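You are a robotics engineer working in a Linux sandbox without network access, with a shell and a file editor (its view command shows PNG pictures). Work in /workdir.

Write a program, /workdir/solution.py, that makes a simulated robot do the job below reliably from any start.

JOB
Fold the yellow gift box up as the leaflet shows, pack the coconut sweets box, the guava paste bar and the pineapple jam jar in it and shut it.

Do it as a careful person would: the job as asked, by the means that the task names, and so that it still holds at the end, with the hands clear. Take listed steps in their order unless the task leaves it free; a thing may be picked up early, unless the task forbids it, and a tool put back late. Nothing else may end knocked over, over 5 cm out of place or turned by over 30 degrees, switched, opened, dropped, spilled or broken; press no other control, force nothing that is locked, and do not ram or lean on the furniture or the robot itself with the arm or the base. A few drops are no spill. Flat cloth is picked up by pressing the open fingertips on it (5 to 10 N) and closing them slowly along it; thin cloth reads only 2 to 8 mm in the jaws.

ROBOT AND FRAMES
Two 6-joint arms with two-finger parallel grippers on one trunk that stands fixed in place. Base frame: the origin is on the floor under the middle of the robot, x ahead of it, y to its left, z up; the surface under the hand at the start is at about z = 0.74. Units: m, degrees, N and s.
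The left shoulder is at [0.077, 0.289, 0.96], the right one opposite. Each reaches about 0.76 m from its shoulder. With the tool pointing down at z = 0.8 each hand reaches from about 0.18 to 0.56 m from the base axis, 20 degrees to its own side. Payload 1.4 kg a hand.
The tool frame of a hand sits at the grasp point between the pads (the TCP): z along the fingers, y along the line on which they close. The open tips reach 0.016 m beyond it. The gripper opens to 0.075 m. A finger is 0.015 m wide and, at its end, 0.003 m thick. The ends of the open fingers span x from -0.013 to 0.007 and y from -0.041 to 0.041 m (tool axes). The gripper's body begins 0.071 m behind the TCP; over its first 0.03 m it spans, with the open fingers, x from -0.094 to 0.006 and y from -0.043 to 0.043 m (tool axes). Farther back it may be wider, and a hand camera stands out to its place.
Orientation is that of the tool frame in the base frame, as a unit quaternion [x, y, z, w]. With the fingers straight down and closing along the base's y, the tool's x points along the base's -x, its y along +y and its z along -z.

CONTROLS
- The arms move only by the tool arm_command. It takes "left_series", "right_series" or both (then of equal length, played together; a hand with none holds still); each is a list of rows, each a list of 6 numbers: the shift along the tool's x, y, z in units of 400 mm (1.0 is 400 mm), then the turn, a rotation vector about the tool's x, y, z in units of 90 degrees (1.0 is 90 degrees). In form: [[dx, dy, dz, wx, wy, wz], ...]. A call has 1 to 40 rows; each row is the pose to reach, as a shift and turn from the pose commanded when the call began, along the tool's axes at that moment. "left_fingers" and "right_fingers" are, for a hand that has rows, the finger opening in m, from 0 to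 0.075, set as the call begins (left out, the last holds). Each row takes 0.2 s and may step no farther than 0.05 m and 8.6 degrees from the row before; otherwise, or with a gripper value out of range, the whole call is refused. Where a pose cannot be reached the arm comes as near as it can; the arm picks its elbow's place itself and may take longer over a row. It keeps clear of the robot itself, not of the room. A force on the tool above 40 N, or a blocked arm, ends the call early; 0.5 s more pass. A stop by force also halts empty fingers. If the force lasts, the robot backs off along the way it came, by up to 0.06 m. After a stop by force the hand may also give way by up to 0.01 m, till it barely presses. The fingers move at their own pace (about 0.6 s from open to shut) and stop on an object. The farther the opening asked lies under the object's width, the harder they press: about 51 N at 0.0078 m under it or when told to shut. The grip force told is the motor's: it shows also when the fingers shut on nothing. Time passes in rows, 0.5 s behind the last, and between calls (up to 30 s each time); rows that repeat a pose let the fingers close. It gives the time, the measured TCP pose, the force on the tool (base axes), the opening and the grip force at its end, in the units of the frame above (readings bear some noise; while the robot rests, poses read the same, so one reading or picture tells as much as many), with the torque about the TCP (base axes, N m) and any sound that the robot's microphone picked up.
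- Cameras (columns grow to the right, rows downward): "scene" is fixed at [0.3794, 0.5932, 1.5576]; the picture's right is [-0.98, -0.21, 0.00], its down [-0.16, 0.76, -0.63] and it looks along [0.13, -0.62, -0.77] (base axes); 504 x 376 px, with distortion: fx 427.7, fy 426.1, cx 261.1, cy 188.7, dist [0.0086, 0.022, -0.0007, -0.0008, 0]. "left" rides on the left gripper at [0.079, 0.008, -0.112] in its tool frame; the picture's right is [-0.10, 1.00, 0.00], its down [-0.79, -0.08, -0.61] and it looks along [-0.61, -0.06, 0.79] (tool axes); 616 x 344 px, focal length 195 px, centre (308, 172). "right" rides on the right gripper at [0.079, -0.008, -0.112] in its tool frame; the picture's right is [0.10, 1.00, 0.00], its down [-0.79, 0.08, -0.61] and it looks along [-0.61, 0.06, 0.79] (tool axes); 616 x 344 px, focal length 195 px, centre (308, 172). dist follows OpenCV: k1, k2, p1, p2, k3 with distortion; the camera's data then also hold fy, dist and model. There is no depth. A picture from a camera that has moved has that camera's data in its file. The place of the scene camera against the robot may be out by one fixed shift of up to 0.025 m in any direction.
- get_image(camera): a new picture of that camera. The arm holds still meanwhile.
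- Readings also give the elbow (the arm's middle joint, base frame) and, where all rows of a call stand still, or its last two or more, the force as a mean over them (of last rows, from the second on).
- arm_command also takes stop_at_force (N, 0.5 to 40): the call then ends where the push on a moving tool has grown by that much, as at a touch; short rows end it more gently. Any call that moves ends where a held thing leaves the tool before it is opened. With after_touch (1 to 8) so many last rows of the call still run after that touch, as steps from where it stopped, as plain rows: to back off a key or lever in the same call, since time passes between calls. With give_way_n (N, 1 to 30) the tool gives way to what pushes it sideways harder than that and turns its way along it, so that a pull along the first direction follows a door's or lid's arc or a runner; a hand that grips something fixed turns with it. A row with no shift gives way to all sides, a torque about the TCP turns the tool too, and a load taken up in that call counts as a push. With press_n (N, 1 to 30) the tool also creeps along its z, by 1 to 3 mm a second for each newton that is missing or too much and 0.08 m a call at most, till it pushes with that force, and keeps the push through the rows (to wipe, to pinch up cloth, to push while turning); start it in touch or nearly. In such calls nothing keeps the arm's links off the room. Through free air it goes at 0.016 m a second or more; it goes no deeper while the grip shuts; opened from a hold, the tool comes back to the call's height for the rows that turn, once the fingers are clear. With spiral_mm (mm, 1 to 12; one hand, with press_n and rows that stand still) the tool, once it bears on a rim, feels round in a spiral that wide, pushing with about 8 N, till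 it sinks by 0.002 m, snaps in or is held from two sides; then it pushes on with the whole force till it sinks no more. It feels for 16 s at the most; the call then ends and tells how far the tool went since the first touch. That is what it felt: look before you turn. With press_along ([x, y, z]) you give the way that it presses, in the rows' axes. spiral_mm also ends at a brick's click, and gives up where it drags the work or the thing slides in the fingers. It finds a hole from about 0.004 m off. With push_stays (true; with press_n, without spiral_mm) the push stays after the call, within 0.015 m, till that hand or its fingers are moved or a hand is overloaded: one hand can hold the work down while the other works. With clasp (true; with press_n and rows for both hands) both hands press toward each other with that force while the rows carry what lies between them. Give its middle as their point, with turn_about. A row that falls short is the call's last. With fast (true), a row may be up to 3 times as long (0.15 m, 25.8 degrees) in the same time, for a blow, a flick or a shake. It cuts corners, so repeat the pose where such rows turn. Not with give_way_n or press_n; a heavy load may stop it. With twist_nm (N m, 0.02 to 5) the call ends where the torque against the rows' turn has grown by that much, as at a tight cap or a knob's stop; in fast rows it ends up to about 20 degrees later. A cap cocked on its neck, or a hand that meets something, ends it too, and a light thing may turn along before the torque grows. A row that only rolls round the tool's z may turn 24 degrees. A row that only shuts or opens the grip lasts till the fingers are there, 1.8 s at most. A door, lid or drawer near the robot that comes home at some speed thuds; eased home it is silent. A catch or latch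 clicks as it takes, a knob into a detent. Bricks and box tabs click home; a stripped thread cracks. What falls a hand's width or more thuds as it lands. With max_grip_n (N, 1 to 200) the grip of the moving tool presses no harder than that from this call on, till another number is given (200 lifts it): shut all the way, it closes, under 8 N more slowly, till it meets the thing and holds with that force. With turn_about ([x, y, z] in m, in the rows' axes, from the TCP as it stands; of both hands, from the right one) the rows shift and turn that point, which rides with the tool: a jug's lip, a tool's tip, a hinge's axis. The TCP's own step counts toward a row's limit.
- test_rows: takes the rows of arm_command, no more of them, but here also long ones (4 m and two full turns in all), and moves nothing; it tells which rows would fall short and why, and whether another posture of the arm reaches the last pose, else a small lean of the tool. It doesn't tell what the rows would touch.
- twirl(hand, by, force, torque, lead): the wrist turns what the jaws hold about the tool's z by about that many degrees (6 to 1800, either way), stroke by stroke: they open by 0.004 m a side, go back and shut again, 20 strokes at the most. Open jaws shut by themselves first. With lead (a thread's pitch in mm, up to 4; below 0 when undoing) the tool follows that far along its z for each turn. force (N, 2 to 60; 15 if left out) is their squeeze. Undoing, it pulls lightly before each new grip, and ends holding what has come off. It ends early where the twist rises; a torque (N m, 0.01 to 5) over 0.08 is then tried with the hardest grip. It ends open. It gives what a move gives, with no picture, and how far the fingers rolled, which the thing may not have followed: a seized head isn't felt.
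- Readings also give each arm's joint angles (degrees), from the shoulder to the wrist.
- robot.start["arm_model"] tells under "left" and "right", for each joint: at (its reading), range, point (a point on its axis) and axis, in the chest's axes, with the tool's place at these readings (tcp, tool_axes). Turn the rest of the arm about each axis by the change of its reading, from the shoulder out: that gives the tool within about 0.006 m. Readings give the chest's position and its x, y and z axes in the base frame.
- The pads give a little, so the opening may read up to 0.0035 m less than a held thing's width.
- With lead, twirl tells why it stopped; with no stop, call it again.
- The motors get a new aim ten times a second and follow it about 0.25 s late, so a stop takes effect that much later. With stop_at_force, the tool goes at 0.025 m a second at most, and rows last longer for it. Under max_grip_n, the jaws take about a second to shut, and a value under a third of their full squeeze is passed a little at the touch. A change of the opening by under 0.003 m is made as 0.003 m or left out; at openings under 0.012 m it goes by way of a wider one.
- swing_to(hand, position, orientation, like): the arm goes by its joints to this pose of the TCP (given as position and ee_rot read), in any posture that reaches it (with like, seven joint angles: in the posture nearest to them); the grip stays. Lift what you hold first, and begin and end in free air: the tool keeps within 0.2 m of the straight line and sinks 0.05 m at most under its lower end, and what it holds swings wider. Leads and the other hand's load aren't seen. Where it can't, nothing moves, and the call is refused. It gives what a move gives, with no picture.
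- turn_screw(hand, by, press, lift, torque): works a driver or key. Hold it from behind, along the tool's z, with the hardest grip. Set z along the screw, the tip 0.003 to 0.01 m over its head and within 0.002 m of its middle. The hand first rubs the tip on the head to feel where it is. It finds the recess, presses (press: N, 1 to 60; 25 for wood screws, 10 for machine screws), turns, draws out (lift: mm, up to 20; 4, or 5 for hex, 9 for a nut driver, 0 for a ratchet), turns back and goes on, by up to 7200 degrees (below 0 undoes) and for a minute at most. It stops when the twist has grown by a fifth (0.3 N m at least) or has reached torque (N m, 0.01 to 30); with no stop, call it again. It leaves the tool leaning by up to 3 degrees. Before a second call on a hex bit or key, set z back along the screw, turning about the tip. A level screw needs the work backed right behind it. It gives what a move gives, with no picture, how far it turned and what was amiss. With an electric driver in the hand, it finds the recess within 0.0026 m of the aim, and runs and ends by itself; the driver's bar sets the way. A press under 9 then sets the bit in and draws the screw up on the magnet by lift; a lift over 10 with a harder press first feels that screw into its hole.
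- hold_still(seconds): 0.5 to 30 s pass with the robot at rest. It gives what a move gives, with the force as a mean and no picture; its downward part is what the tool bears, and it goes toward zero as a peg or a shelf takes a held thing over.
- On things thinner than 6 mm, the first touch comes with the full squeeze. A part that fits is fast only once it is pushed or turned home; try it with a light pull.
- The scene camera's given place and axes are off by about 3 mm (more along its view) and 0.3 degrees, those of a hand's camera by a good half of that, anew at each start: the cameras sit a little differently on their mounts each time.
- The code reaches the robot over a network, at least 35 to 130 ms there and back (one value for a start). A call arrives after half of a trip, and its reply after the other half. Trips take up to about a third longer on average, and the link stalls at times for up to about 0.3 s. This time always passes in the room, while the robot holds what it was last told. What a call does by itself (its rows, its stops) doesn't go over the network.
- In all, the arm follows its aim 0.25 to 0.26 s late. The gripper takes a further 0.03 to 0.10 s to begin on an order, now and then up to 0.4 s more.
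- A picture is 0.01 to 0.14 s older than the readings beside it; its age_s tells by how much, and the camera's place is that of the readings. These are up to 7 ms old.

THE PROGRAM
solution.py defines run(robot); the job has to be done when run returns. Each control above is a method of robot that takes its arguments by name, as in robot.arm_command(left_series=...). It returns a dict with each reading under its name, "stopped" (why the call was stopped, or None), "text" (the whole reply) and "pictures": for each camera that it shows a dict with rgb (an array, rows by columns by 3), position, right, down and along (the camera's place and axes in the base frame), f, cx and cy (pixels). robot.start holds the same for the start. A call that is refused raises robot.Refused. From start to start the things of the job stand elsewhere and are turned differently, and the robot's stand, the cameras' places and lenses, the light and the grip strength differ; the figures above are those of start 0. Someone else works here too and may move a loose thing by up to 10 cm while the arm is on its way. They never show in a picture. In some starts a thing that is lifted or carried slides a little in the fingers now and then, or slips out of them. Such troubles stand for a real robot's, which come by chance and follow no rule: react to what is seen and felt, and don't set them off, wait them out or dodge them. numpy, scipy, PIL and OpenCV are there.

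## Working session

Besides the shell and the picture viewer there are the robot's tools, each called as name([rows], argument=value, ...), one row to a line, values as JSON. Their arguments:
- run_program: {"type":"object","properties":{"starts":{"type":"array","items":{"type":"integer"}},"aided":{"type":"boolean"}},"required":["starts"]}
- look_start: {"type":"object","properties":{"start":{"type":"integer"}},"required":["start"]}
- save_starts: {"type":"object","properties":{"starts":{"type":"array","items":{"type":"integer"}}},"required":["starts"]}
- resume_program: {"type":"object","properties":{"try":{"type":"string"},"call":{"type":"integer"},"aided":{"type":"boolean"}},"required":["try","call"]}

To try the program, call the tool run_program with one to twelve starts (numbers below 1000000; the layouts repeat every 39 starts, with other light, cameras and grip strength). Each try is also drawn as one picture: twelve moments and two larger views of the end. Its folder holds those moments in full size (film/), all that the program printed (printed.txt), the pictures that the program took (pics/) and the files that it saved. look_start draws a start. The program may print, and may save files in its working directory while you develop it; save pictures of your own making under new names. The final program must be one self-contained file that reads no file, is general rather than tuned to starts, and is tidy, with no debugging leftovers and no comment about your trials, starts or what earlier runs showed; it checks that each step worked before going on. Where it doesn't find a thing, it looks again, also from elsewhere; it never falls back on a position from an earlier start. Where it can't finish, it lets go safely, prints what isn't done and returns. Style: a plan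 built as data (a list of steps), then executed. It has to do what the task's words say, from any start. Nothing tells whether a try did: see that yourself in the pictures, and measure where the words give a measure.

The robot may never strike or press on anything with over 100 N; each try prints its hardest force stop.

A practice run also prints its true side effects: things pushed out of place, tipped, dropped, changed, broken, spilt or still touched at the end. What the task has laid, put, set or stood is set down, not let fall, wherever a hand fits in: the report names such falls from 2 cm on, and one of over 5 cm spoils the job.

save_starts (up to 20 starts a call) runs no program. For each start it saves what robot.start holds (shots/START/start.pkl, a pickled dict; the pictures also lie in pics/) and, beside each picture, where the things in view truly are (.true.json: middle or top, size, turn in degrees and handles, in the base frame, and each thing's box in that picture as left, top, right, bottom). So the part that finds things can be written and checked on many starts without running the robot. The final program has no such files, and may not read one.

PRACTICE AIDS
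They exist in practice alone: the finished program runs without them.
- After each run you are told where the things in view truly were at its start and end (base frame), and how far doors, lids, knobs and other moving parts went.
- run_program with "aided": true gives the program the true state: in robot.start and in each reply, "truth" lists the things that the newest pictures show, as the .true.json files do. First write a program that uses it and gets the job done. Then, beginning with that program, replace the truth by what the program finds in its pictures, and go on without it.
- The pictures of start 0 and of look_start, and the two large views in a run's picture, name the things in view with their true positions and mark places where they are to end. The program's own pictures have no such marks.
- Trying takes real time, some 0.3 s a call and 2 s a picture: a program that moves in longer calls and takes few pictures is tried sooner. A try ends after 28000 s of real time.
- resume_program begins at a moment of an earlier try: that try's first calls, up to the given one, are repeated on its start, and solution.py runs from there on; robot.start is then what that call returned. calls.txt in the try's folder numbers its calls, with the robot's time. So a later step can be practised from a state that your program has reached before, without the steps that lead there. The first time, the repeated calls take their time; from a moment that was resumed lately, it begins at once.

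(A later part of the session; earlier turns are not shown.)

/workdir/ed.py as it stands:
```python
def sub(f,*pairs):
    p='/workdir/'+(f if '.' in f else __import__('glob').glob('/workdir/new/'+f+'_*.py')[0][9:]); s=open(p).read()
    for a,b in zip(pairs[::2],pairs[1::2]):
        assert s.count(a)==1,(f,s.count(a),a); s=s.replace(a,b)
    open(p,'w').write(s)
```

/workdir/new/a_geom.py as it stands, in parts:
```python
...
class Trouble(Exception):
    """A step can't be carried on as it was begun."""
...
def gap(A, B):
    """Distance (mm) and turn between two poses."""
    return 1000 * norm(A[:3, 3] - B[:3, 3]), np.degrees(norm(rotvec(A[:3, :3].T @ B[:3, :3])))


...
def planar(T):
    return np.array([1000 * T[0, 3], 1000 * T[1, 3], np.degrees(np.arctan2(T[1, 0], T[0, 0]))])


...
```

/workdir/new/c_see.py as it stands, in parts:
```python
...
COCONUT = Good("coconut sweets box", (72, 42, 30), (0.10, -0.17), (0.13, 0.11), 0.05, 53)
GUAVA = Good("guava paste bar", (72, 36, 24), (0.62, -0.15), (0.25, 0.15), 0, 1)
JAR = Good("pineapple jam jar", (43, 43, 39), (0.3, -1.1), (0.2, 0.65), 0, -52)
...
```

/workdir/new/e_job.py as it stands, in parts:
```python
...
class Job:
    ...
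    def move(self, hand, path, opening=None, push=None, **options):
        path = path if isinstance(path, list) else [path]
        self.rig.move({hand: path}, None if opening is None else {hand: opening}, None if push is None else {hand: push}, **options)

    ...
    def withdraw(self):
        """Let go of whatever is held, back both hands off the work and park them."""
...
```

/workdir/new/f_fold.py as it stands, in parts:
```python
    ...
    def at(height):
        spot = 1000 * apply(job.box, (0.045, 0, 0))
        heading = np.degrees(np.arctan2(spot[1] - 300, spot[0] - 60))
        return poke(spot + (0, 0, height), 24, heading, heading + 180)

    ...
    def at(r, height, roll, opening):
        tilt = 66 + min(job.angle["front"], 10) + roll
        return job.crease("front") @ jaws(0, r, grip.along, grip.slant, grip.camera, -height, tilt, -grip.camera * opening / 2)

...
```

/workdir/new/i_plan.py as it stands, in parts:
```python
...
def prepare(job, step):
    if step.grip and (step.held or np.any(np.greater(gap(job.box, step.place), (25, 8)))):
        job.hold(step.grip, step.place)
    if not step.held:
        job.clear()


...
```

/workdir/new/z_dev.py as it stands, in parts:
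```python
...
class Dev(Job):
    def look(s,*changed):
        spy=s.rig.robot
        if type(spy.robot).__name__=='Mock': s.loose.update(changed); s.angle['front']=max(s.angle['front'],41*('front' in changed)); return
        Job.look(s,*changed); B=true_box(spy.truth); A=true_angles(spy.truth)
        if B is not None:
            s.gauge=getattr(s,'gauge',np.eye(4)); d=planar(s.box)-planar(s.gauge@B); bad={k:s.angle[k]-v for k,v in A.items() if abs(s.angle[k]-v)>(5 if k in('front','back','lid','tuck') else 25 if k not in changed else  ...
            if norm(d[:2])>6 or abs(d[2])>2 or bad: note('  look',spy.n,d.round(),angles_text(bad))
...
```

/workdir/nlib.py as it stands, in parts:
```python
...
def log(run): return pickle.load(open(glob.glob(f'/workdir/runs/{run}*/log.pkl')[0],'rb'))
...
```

run_program(starts=[117,118,155,139], aided=true)

```text
start 117: the program ran to its end; ended at 934 s after 580 calls; force stops 0; side effects: none; picture: runs/082_start117/film.png
truly, at the start (base frame, m): yellow gift box middle [0.398, 0.077, 0.741], turned -82.0 degrees; coconut sweets box middle [0.568, -0.159, 0.765], turned -59.0 degrees; yellow gift box inside top [0.402, 0.078, 0.743], turned -82.0 degrees; guava paste bar middle [0.492, -0.198, 0.762], turned -59.0 degrees; pineapple jam jar middle [0.42, -0.237, 0.769], turned -62.0 degrees; yellow gift box front wall middle [0.317, 0.065, 0.741], turned to -0.0 degrees (shut 90.0, open 0.0); yellow gift box left front ear middle [0.301, 0.184, 0.741], turned to -0.0 degrees (shut 90.0, open 0.0); yellow gift box right front ear middle [0.336, -0.053, 0.741], turned to -0.0 degrees (shut 90.0, open 0.0); yellow gift box right inner wall middle [0.425, -0.102, 0.741], turned to 0.0 degrees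 (shut 90.0, open 0.0); yellow gift box left outer wall middle [0.38, 0.2, 0.741], turned to 0.0 degrees (shut 90.0, open 0.0); yellow gift box right wall top middle [0.421, -0.074, 0.741], turned to 0.0 degrees (shut 90.0, open 0.0); yellow gift box right outer wall middle [0.416, -0.045, 0.741], turned to -0.0 degrees (shut 90.0, open 0.0); yellow gift box left wall top middle [0.376, 0.229, 0.741], turned to 0.0 degrees (shut 90.0, open 0.0); sweets board middle [0.492, -0.198, 0.745], turned -62.0 degrees; yellow gift box left inner wall middle [0.371, 0.257, 0.741], turned to 0.0 degrees (shut 90.0, open 0.0); yellow gift box back wall middle [0.479, 0.09, 0.741], turned to -0.0 degrees (shut 90.0, open 0.0)
truly, at the end (base frame, m): yellow gift box left wall top middle [0.355, 0.195, 0.793], turned to 81.4 degrees (shut 90.0, open 0.0); yellow gift box left outer wall middle [0.353, 0.197, 0.767], turned to 89.5 degrees (shut 90.0, open 0.0); yellow gift box left inner wall middle [0.358, 0.192, 0.768], turned to 97.7 degrees (shut 90.0, open 0.0); yellow gift box left lid wing middle [0.36, 0.189, 0.772], turned to 88.8 degrees (shut 90.0, open 0.0); sweets board middle [0.492, -0.198, 0.745], turned -62.0 degrees; yellow gift box lid middle [0.422, 0.128, 0.79], turned to 90.9 degrees (shut 90.0, open 0.0); yellow gift box back wall middle [0.462, 0.167, 0.767], turned to 91.5 degrees (shut 90.0, open 0.0); yellow gift box front wall middle [0.382, 0.087, 0.767], turned to 89.0 degrees (shut 90.0, open 0.0); yellow gift box right wall top middle [0.489, 0.06, 0.793], turned to 80.1 degrees (shut 90.0, open 0.0); yellow gift box right outer wall middle [0.492, 0.058, 0.767], turned to 89.5 degrees (shut 90.0, open 0.0); yellow gift box right inner wall middle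 [0.487, 0.063, 0.769], turned to 99.0 degrees (shut 90.0, open 0.0)
truly, parts that move: yellow gift box front wall turns from 90 (shut) to 0 (open) degrees: -0 at the start, -0 to 95.6 on the way, 89 at the end; yellow gift box left front ear turns from 90 (shut) to 0 (open) degrees: -0 at the start, -0 to 161.1 on the way, 89.5 at the end; yellow gift box right front ear turns from 90 (shut) to 0 (open) degrees: -0 at the start, -0 to 159.3 on the way, 89.5 at the end; yellow gift box right inner wall turns from 90 (shut) to 0 (open) degrees: 0 at the start, 0 to 108.3 on the way, 99 at the end; yellow gift box left outer wall turns from 90 (shut) to 0 (open) degrees: 0 at the start, 0 to 90.5 on the way, 89.5 at the end; yellow gift box right wall top turns from 90 (shut) to 0 (open) degrees: 0 at the start, 0 to 99.1 on the way, 80.1 at the end; yellow gift box right outer wall turns from 90 (shut) to 0 (open) degrees: -0 at the start, -0.5 to 90.5 on the way, 89.5 at the end; yellow gift box left wall top turns from 90 (shut) to 0 (open) degrees: 0 at the start, 0 to 98.5 on the way, 81.4 at the end
END 580 933.8 front89 back92 lid91 Lo90 Lt81 Li98 Lw89 Ro90 Rt80 Ri99

start 118: the program ran to its end; ended at 920 s after 592 calls; force stops 0; side effects: none; picture: runs/082_start118/film.png
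truly, at the start (base frame, m): yellow gift box middle [0.451, 0.134, 0.741], turned -63.0 degrees; coconut sweets box middle [0.6, -0.193, 0.765], turned -69.0 degrees; yellow gift box inside top [0.454, 0.136, 0.743], turned -63.0 degrees; guava paste bar middle [0.519, -0.22, 0.762], turned -69.0 degrees; pineapple jam jar middle [0.441, -0.245, 0.769], turned -72.0 degrees; yellow gift box front wall middle [0.378, 0.098, 0.741], turned to 0.0 degrees (shut 90.0, open 0.0); yellow gift box left front ear middle [0.325, 0.205, 0.741], turned to -0.0 degrees (shut 90.0, open 0.0); yellow gift box left outer wall middle [0.395, 0.245, 0.741], turned to -0.0 degrees (shut 90.0, open 0.0); yellow gift box right front ear middle [0.433, -0.009, 0.741], turned to -0.0 degrees (shut 90.0, open 0.0); yellow gift box left wall top middle [0.382, 0.271, 0.741], turned to 0.0 degrees (shut 90.0, open 0.0); yellow gift box left inner wall middle [0.369, 0.296, 0.741], turned to 0.0 degrees (shut 90.0, open 0.0); yellow gift box right outer wall middle [0.507, 0.024, 0.741], turned to -0.0 degrees (shut 90.0, open 0.0); yellow gift box back wall middle [0.524, 0.171, 0.741], turned to -0.0 degrees (shut 90.0, open 0.0); yellow gift box right wall top middle [0.52, -0.002, 0.741], turned to 0.0 degrees (shut 90.0, open 0.0); yellow gift box left back ear middle [0.469, 0.277, 0.741], turned to 0.0 degrees (shut 90.0, open 0.0); yellow gift box right inner wall middle [0.532, -0.027, 0.741], turned to 0.0 degrees (shut 90.0, open 0.0)
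truly, at the end (base frame, m): yellow gift box left wall top middle [0.352, 0.194, 0.793], turned to 80.4 degrees (shut 90.0, open 0.0); yellow gift box left outer wall middle [0.35, 0.196, 0.767], turned to 89.5 degrees (shut 90.0, open 0.0); yellow gift box left inner wall middle [0.355, 0.191, 0.769], turned to 98.7 degrees (shut 90.0, open 0.0); sweets board middle [0.519, -0.22, 0.745], turned -72.0 degrees; yellow gift box lid middle [0.418, 0.125, 0.791], turned to 90.2 degrees (shut 90.0, open 0.0); yellow gift box back wall middle [0.458, 0.163, 0.767], turned to 91.5 degrees (shut 90.0, open 0.0); yellow gift box tuck flap middle [0.379, 0.087, 0.767], turned to 89.3 degrees (shut 90.0, open 0.0); yellow gift box front wall middle [0.376, 0.086, 0.767], turned to 88.9 degrees (shut 90.0, open 0.0); yellow gift box right wall top middle [0.483, 0.056, 0.793], turned to 82.8 degrees (shut 90.0, open 0.0); yellow gift box right outer wall middle [0.486, 0.053, 0.767], turned to 89.5 degrees (shut 90.0, open 0.0); yellow gift box right inner wall middle [0.481, 0.059, 0.768], turned to 96.3 degrees (shut 90.0, open 0.0)
truly, parts that move: yellow gift box front wall turns from 90 (shut) to 0 (open) degrees: 0 at the start, 0 to 96.3 on the way, 88.9 at the end; yellow gift box left front ear turns from 90 (shut) to 0 (open) degrees: -0 at the start, -0 to 160.1 on the way, 89.5 at the end; yellow gift box left outer wall turns from 90 (shut) to 0 (open) degrees: -0 at the start, -0 to 90.5 on the way, 89.5 at the end; yellow gift box right front ear turns from 90 (shut) to 0 (open) degrees: -0 at the start, -0 to 154.1 on the way, 89.5 at the end; yellow gift box left wall top turns from 90 (shut) to 0 (open) degrees: 0 at the start, 0 to 98.8 on the way, 80.4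 at the end; yellow gift box left inner wall turns from 90 (shut) to 0 (open) degrees: 0 at the start, 0 to 109.9 on the way, 98.7 at the end; yellow gift box right outer wall turns from 90 (shut) to 0 (open) degrees: -0 at the start, -0.5 to 90.5 on the way, 89.5 at the end; yellow gift box back wall turns from 90 (shut) to 0 (open) degrees: -0 at the start, -0.2 to 147.4 on the way, 91.5 at the end
END 592 920.1 front89 back92 lid90 tuck89 Lo90 Lt80 Li99 Ro90 Rt83 Ri96

start 155: the program ran to its end; ended at 928 s after 605 calls; force stops 0; side effects: none; picture: runs/082_start155/film.png
truly, at the start (base frame, m): yellow gift box middle [0.498, 0.159, 0.741], turned -123.0 degrees; coconut sweets box middle [0.593, -0.187, 0.765], turned -73.0 degrees; yellow gift box inside top [0.501, 0.157, 0.743], turned -123.0 degrees; guava paste bar middle [0.51, -0.207, 0.762], turned -73.0 degrees; pineapple jam jar middle [0.43, -0.226, 0.769], turned -76.0 degrees; yellow gift box right front ear middle [0.365, 0.102, 0.741], turned to -0.0 degrees (shut 90.0, open 0.0); yellow gift box right inner wall middle [0.4, 0.006, 0.741], turned to 0.0 degrees (shut 90.0, open 0.0); yellow gift box right wall top middle [0.415, 0.03, 0.741], turned to 0.0 degrees (shut 90.0, open 0.0); yellow gift box right outer wall middle [0.431, 0.054, 0.741], turned to -0.0 degrees (shut 90.0, open 0.0); yellow gift box front wall middle [0.429, 0.203, 0.741], turned to 0.0 degrees (shut 90.0, open 0.0); yellow gift box right back ear middle [0.501, 0.014, 0.741], turned to 0.0 degrees (shut 90.0, open 0.0); sweets board middle [0.51, -0.207, 0.745], turned -76.0 degrees; yellow gift box back wall middle [0.567, 0.114, 0.741], turned to -0.0 degrees (shut 90.0, open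 0.0); yellow gift box left front ear middle [0.495, 0.303, 0.741], turned to -0.0 degrees (shut 90.0, open 0.0); yellow gift box right lid wing middle [0.579, -0.019, 0.741], turned to 0.0 degrees (shut 90.0, open 0.0); yellow gift box left outer wall middle [0.565, 0.263, 0.741], turned to -0.0 degrees (shut 90.0, open 0.0)
truly, at the end (base frame, m): yellow gift box left wall top middle [0.364, 0.185, 0.793], turned to 83.2 degrees (shut 90.0, open 0.0); yellow gift box left outer wall middle [0.361, 0.187, 0.767], turned to 89.5 degrees (shut 90.0, open 0.0); yellow gift box left inner wall middle [0.366, 0.182, 0.768], turned to 96.0 degrees (shut 90.0, open 0.0); sweets board middle [0.51, -0.207, 0.745], turned -76.0 degrees; yellow gift box lid middle [0.43, 0.117, 0.791], turned to 90.0 degrees (shut 90.0, open 0.0); yellow gift box back wall middle [0.47, 0.156, 0.767], turned to 91.5 degrees (shut 90.0, open 0.0); yellow gift box tuck flap middle [0.392, 0.079, 0.767], turned to 89.5 degrees (shut 90.0, open 0.0); yellow gift box front wall middle [0.389, 0.077, 0.767], turned to 88.9 degrees (shut 90.0, open 0.0); yellow gift box right wall top middle [0.497, 0.048, 0.793], turned to 81.8 degrees (shut 90.0, open 0.0); yellow gift box right lid wing middle [0.491, 0.053, 0.773], turned to 88.7 degrees (shut 90.0, open 0.0); yellow gift box right outer wall middle [0.499, 0.046, 0.767], turned to 89.5 degrees (shut 90.0, open 0.0); yellow gift box right inner wall middle [0.494, 0.051, 0.768], turned to 97.3 degrees (shut 90.0, open 0.0)
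truly, parts that move: yellow gift box right front ear turns from 90 (shut) to 0 (open) degrees: -0 at the start, -0 to 158.2 on the way, 89.5 at the end; yellow gift box right inner wall turns from 90 (shut) to 0 (open) degrees: 0 at the start, 0 to 112.4 on the way, 97.3 at the end; yellow gift box right wall top turns from 90 (shut) to 0 (open) degrees: 0 at the start, 0 to 98.6 on the way, 81.8 at the end; yellow gift box right outer wall turns from 90 (shut) to 0 (open) degrees: -0 at the start, -0.6 to 90.5 on the way, 89.5 at the end; yellow gift box front wall turns from 90 (shut) to 0 (open) degrees: 0 at the start, 0 to 96.5 on the way, 88.9 at the end; yellow gift box right back ear turns from 90 (shut) to 0 (open) degrees: 0 at the start, -29.9 to 153.7 on the way, 89.5 at the end; yellow gift box back wall turns from 90 (shut) to 0 (open) degrees: -0 at the start, -0 to 148.5 on the way, 91.5 at the end; yellow gift box left front ear turns from 90 (shut) to 0 (open) degrees: -0 at the start, -0 to 157.5 on the way, 89.5 at the end
END 605 927.4 front89 back92 lid90 tuck90 Lo90 Lt83 Li96 Ro90 Rt82 Ri97 Rw89

start 139: the program ran to its end; ended at 175 s after 106 calls; force stops 0; side effects: none; picture: runs/082_start139/film.png
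truly, at the start (base frame, m): yellow gift box middle [0.48, 0.163, 0.741], turned -60.0 degrees; coconut sweets box middle [0.601, -0.206, 0.765], turned -74.0 degrees; yellow gift box inside top [0.484, 0.165, 0.743], turned -60.0 degrees; guava paste bar middle [0.518, -0.225, 0.762], turned -74.0 degrees; pineapple jam jar middle [0.438, -0.244, 0.769], turned -77.0 degrees; yellow gift box front wall middle [0.409, 0.122, 0.741], turned to 0.0 degrees (shut 90.0, open 0.0); yellow gift box left front ear middle [0.351, 0.227, 0.741], turned to -0.0 degrees (shut 90.0, open 0.0); yellow gift box right front ear middle [0.47, 0.019, 0.741], turned to -0.0 degrees (shut 90.0, open 0.0); yellow gift box left outer wall middle [0.419, 0.27, 0.741], turned to -0.0 degrees (shut 90.0, open 0.0); yellow gift box left wall top middle [0.405, 0.296, 0.741], turned to 0.0 degrees (shut 90.0, open 0.0); sweets board middle [0.518, -0.225, 0.745], turned -77.0 degrees; yellow gift box left inner wall middle [0.391, 0.32, 0.741], turned to 0.0 degrees (shut 90.0, open 0.0); yellow gift box right outer wall middle [0.542, 0.055, 0.741], turned to -0.0 degrees (shut 90.0, open 0.0); yellow gift box right wall top middle [0.556, 0.03, 0.741], turned to 0.0 degrees (shut 90.0, open 0.0); yellow gift box back wall middle [0.552, 0.203, 0.741], turned to -0.0 degrees (shut 90.0, open 0.0); yellow gift box left back ear middle [0.491, 0.307, 0.741], turned to 0.0 degrees (shut 90.0, open 0.0)
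truly, at the end (base frame, m): yellow gift box middle [0.372, 0.163, 0.742], turned -59.0 degrees; coconut sweets box middle [0.601, -0.206, 0.765], turned -74.0 degrees; yellow gift box inside top [0.375, 0.165, 0.743], turned -59.0 degrees; guava paste bar middle [0.518, -0.225, 0.762], turned -74.0 degrees; pineapple jam jar middle [0.438, -0.244, 0.769], turned -77.0 degrees; yellow gift box left inner wall middle [0.277, 0.318, 0.742], turned to 0.0 degrees (shut 90.0, open 0.0); yellow gift box left wall top middle [0.292, 0.294, 0.742], turned to 0.0 degrees (shut 90.0, open 0.0); yellow gift box left outer wall middle [0.307, 0.269, 0.742], turned to 0.1 degrees (shut 90.0, open 0.0); yellow gift box left back ear middle [0.378, 0.307, 0.742], turned to 0.1 degrees (shut 90.0, open 0.0); yellow gift box left front ear middle [0.244, 0.226, 0.755], turned to -0.0 degrees (shut 90.0, open 0.0); yellow gift box left lid wing middle [0.457, 0.338, 0.742], turned to 0.1 degrees (shut 90.0, open 0.0); sweets board middle [0.518, -0.225, 0.745], turned -77.0 degrees; yellow gift box back wall middle [0.442, 0.206, 0.741], turned to 0.0 degrees (shut 90.0, open 0.0); yellow gift box front wall middle [0.306, 0.123, 0.756], turned to 34.9 degrees (shut 90.0, open 0.0); yellow gift box right front ear middle [0.369, 0.021, 0.755], turned to 0.1 degrees (shut 90.0, open 0.0); yellow gift box lid middle [0.51, 0.248, 0.742], turned to 0.1 degrees (shut 90.0, open 0.0)
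truly, parts that move: yellow gift box front wall turns from 90 (shut) to 0 (open) degrees: 0 at the start, 0 to 74.2 on the way, 34.9 at the end; yellow gift box left front ear turns from 90 (shut) to 0 (open) degrees: -0 at the start, -0 to -0 on the way, -0 at the end; yellow gift box right front ear turns from 90 (shut) to 0 (open) degrees: -0 at the start, -0 to 0.2 on the way, 0.1 at the end; yellow gift box left outer wall turns from 90 (shut) to 0 (open) degrees: -0 at the start, -0 to 0.2 on the way, 0.1 at the end; yellow gift box left wall top turns from 90 (shut) to 0 (open) degrees: 0 at the start, 0 to 0 on the way, 0 at the end; yellow gift box left inner wall turns from 90 (shut) to 0 (open) degrees: 0 at the start, 0 to 0 on the way, 0 at the end; yellow gift box right outer wall turns from 90 (shut) to 0 (open) degrees: -0 at the start, -0 to 0.5 on the way, 0.2 at the end; yellow gift box right wall top turns from 90 (shut) to 0 (open) degrees: 0 at the start, -0.3 to 0 on the way, -0.3 at the end
start the front wall's crease: the front wall's edge is not between the fingers
1 FAIL n82 t135 (351,153,28) front27
start the front wall's crease: the front wall's edge is not between the fingers
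1 FAIL n94 t155 (367,161,30) front35
start the front wall's crease: the front wall's edge is not between the fingers
1 FAIL n106 t174 (371,163,31) front35
```

View /workdir/runs/082_start117/film.png

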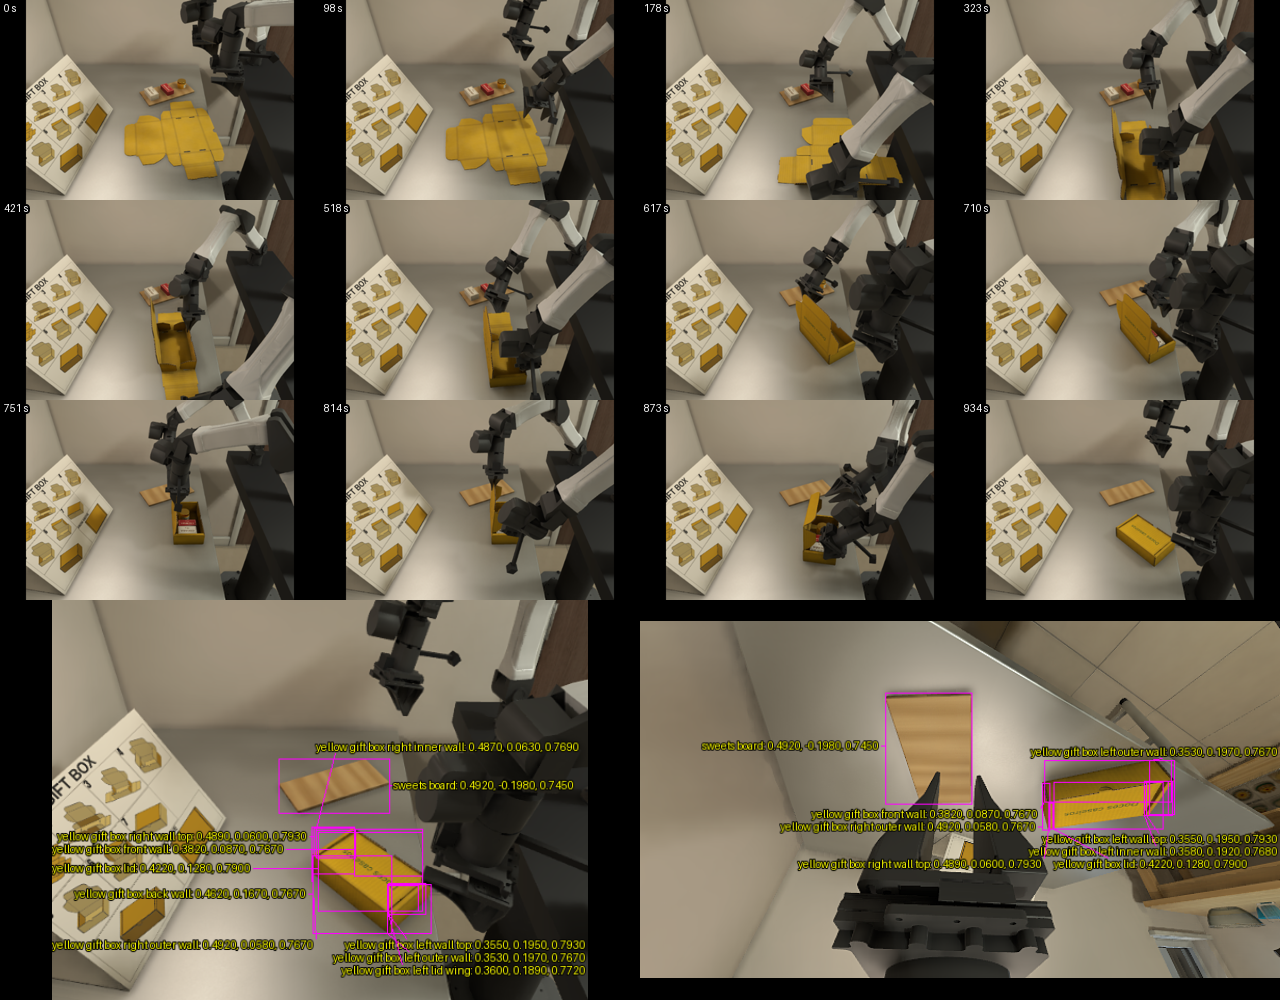

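```bash
cd /workdir; cat runs/082_start139/detail.txt; python3 tr.py 082_start139 56 106 front; for s in 117 118 155; do grep -E "^  (!|search|fit)" runs/082_start$s/detail.txt; done
```

```text
gauge [ 3.97 -5.28 -0.4 ] 305
0 ok n31 t69 (480,162,29) 
1 FAIL n82 t135 (351,153,28) front27
1 FAIL n94 t155 (367,161,30) front35
1 FAIL n106 t174 (371,163,31) front35
56 start_front:936:920 l(43,0,57)e(-2,0,-3)a0 w75.0 box+0,-1,+0 front0  
60 start_front:936:923 l(41,5,14)e(-4,5,-4)a1 w75.0 box+0,-1,+0 front0  
61 start_front:936:924 l(43,4,3)e(-2,4,0)a1 w75.0 box+0,-1,+0 front0  
62 start_front:936:925 box+0,-1,+0 front0  
63 start_front:936:926 l(31,8,3)e(1,1,0)a1 w75.0 box-6,+2,+0 front0  
64 start_front:936:927 l(32,6,62)e(1,-1,2)a0 w75.0 box-9,+4,+0 front0  
68 start_front:944:684 r(-200,-325,191)e(-1,0,1)a0 w75.0 box+0,-1,+0 front0  
69 start_front:945:712 l(-86,-44,54)e(-1,1,-2)a0 w75.0 box+0,-1,+0 front0  
73 start_front:946 l(-83,-39,2)e(1,6,-2)a1 w75.0 box+1,+0,+0 front0  
74 start_front:947 l(-84,-40,-13)e(-1,5,-1)a1 w75.0 box+1,+0,+0 front0  
75 start_front:948 box+1,+0,+0 front0  
76 start_front:949 l(-79,-40,-11)e(5,5,1)a2 w51.7 box-1,-1,+0 front2  
77 start_front:954 l(-78,-40,-3)e(-3,5,-2)a2 w50.8 box-1,-1,+0 front21  
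78 start_front:954 l(-80,-40,3)e(-4,5,-3)a2 w43.0 box+0,-1,+0 front38  
79 start_front:954 l(-76,-40,11)e(-4,5,-1)a2 w38.0 box+0,-1,+0 front60  
80 withdraw:804 l(-79,-41,14)e(-7,4,2)a1 w49.9 box+1,-1,+0 front32  
81 withdraw:805 l(-53,-39,88)e(1,0,0)a0 w49.9 box+2,-1,+0 front27  
82 withdraw:807:684 l(44,196,197)e(-1,-2,2)a0 w49.9 box+2,-1,+0 front27  
83 start_front:945:712 l(-88,-47,56)e(-2,-2,0)a0 w75.0 box+2,-1,+0 front27  
87 start_front:946 l(-87,-40,7)e(-1,5,-3)a1 w75.0 box-1,+0,+0 front27  
88 start_front:947 l(-88,-40,-7)e(-2,5,-1)a1 w75.0 box-1,+0,+0 front27  
89 start_front:948 box-1,+0,+0 front27  
90 start_front:949 l(-77,-41,-5)e(9,4,1)a3 w39.1 box-5,+0,+0 front35  
91 start_front:954 l(-68,-40,1)e(1,5,-3)a2 w18.4 box-5,+0,+0 front74  
92 withdraw:804 l(-70,-44,5)e(-1,1,1)a1 w30.6 box+3,-2,+1 z1 t1 front53  
93 withdraw:805 l(-68,-38,83)e(1,1,0)a0 w30.4 box+16,+0,+2 front35  
94 withdraw:807:684 l(41,199,197)e(-1,0,2)a1 w30.4 box+16,+0,+1 front35  
95 start_front:945:712 l(-88,-46,62)e(-2,-1,0)a0 w74.7 box+16,+0,+2 front35  
99 start_front:946 l(-86,-40,8)e(0,5,-2)a1 w74.7 box+0,+1,+0 front35  
100 start_front:947 l(-86,-42,-7)e(-1,3,-1)a0 w74.7 box+0,+1,+0 front35  
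101 start_front:948 l(-87,-42,-9)e(-1,3,-3)a1 w74.7 box+0,+1,+0 front35  
102 start_front:949 l(-80,-42,-7)e(5,3,-1)a3 w49.9 box-3,+1,+0 front35  
103 start_front:954 l(-74,-41,1)e(1,4,-3)a2 w34.5 box-4,+1,+0 front57  
104 withdraw:804 l(-75,-43,3)e(-1,2,-1)a1 w46.5 box+1,+1,+1 front36  
105 withdraw:805 l(-73,-40,84)e(1,-1,0)a0 w46.5 box+4,+0,+1 front35  
106 withdraw:807:684 l(32,198,195)e(1,-1,0)a1 w46.5 box+4,+0,+1 front35  
  ! 337 stopped in row 3 (right hand): the held thing left [('lock_side', 1143)]
  ! 561 stopped in row 3 (left hand): the held thing left  [('shut_lid', 1323)]
  ! 348 stopped in row 3 (right hand): the held thing left [('lock_side', 1143)]
  ! 304 stopped in row 3 (left hand): the held thing left  [('lock_side', 1143)]
  ! 363 stopped in row 3 (right hand): the held thing left [('lock_side', 1143)]
```

```bash
cd /workdir && python3 - <<'E'
from ed import sub
sub('f','''        if not 38 < arm.width < 66:
            raise Trouble("the front wall's edge is not between the fingers")
        job.move(hand, at(r, 2, roll, arm.width), turn=3, hold=0)
''','''        if 25 < arm.width < 66:
            job.move(hand, at(r, 2, roll, arm.width), turn=3, hold=0)
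''')
sub('i','''def attempt(job, step):
    """Try a step once, and tell whether it is done."""
    try:
        prepare(job, step)
        step.action(job, *step.arguments)
        for name, least in step.creases.items():
            if job.angle[name] < least:
                raise Trouble(f"the {name} crease stands at only {job.angle[name]:.0f} degrees")
    except Trouble as trouble:
        print(f"{step.text}: {trouble}")
        job.withdraw()
        return False
    return True
''','''def check(job, step):
    for name, least in step.creases.items():
        if job.angle[name] < least:
            raise Trouble(f"the {name} crease stands at only {job.angle[name]:.0f} degrees")


def attempt(job, step):
    """Try a step once, and tell whether it is done. After a trouble, let go and see how far it has come."""
    try:
        prepare(job, step)
        step.action(job, *step.arguments)
        check(job, step)
        return True
    except Trouble as trouble:
        print(f"{step.text}: {trouble}")
    job.withdraw()
    if step.creases:
        with suppress(Trouble):
            job.look(*step.creases)
            check(job, step)
            return True
    return False
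''')
E
cat > ev.py <<'E'
"""events: jumps of things between calls. python3 ev.py RUN..."""
from nlib import *
for run in sys.argv[1:]:
  for d in sorted(glob.glob(f'/workdir/runs/{run}*')):
    L=pickle.load(open(d+'/log.pkl','rb')); last={}; out=[]; pb=None
    for e in L:
        for t in e['r'].get('truth') or []:
            if t['name'] in [g.name for g in (COCONUT,GUAVA,JAR)]+['sweets board']:
                p=np.array(t['centre']); k=t['name'][:4]
                if k in last and norm(p-last[k][1])>.004 and p[1]<-.05 and p[2]<.772 and not(e['step'] in(13,14,15) and k==('coco','guav','pine')[e['step']-13] and e['arm']['right']['width']<46): out.append('%s n%d-%d step%s %s'%(k,last[k][0],e['n'],e['step'],((p-last[k][1])*1000).round()))
                last[k]=(e['n'],p)
        if pb is not None and e['step'] and pb['name']=='get_image' and gap(pb['box'],e['box'])[0]>18: out.append('box n%d step%s %s %s'%(e['n'],e['step'],(planar(e['box'])-planar(pb['box'])).round(),pb['where'][1:2]))
        pb=e
    print(d[14:],*out,sep='\n   ')
E
python3 ev.py 081 082; ./nmk "last=99"
```

```text
081_start41
   box n44 step1 [20. -1.  0.] [('look', 1424)]
   box n63 step1 [-63.  -1.   0.] [('look', 1424)]
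   box n168 step4 [-0. 20. -1.] [('look', 1424)]
081_start56
   pine n438-439 step15 [ 4. -2.  1.]
081_start71
   box n44 step1 [ 17.   6. -11.] [('look', 1424)]
081_start77
082_start117
082_start118
   box n150 step4 [ 2. 19. -1.] [('look', 1443)]
082_start139
   box n44 step1 [23. -1. -1.] [('look', 1443)]
082_start155
   box n44 step1 [17. 11. -5.] [('look', 1443)]
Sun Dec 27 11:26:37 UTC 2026
```

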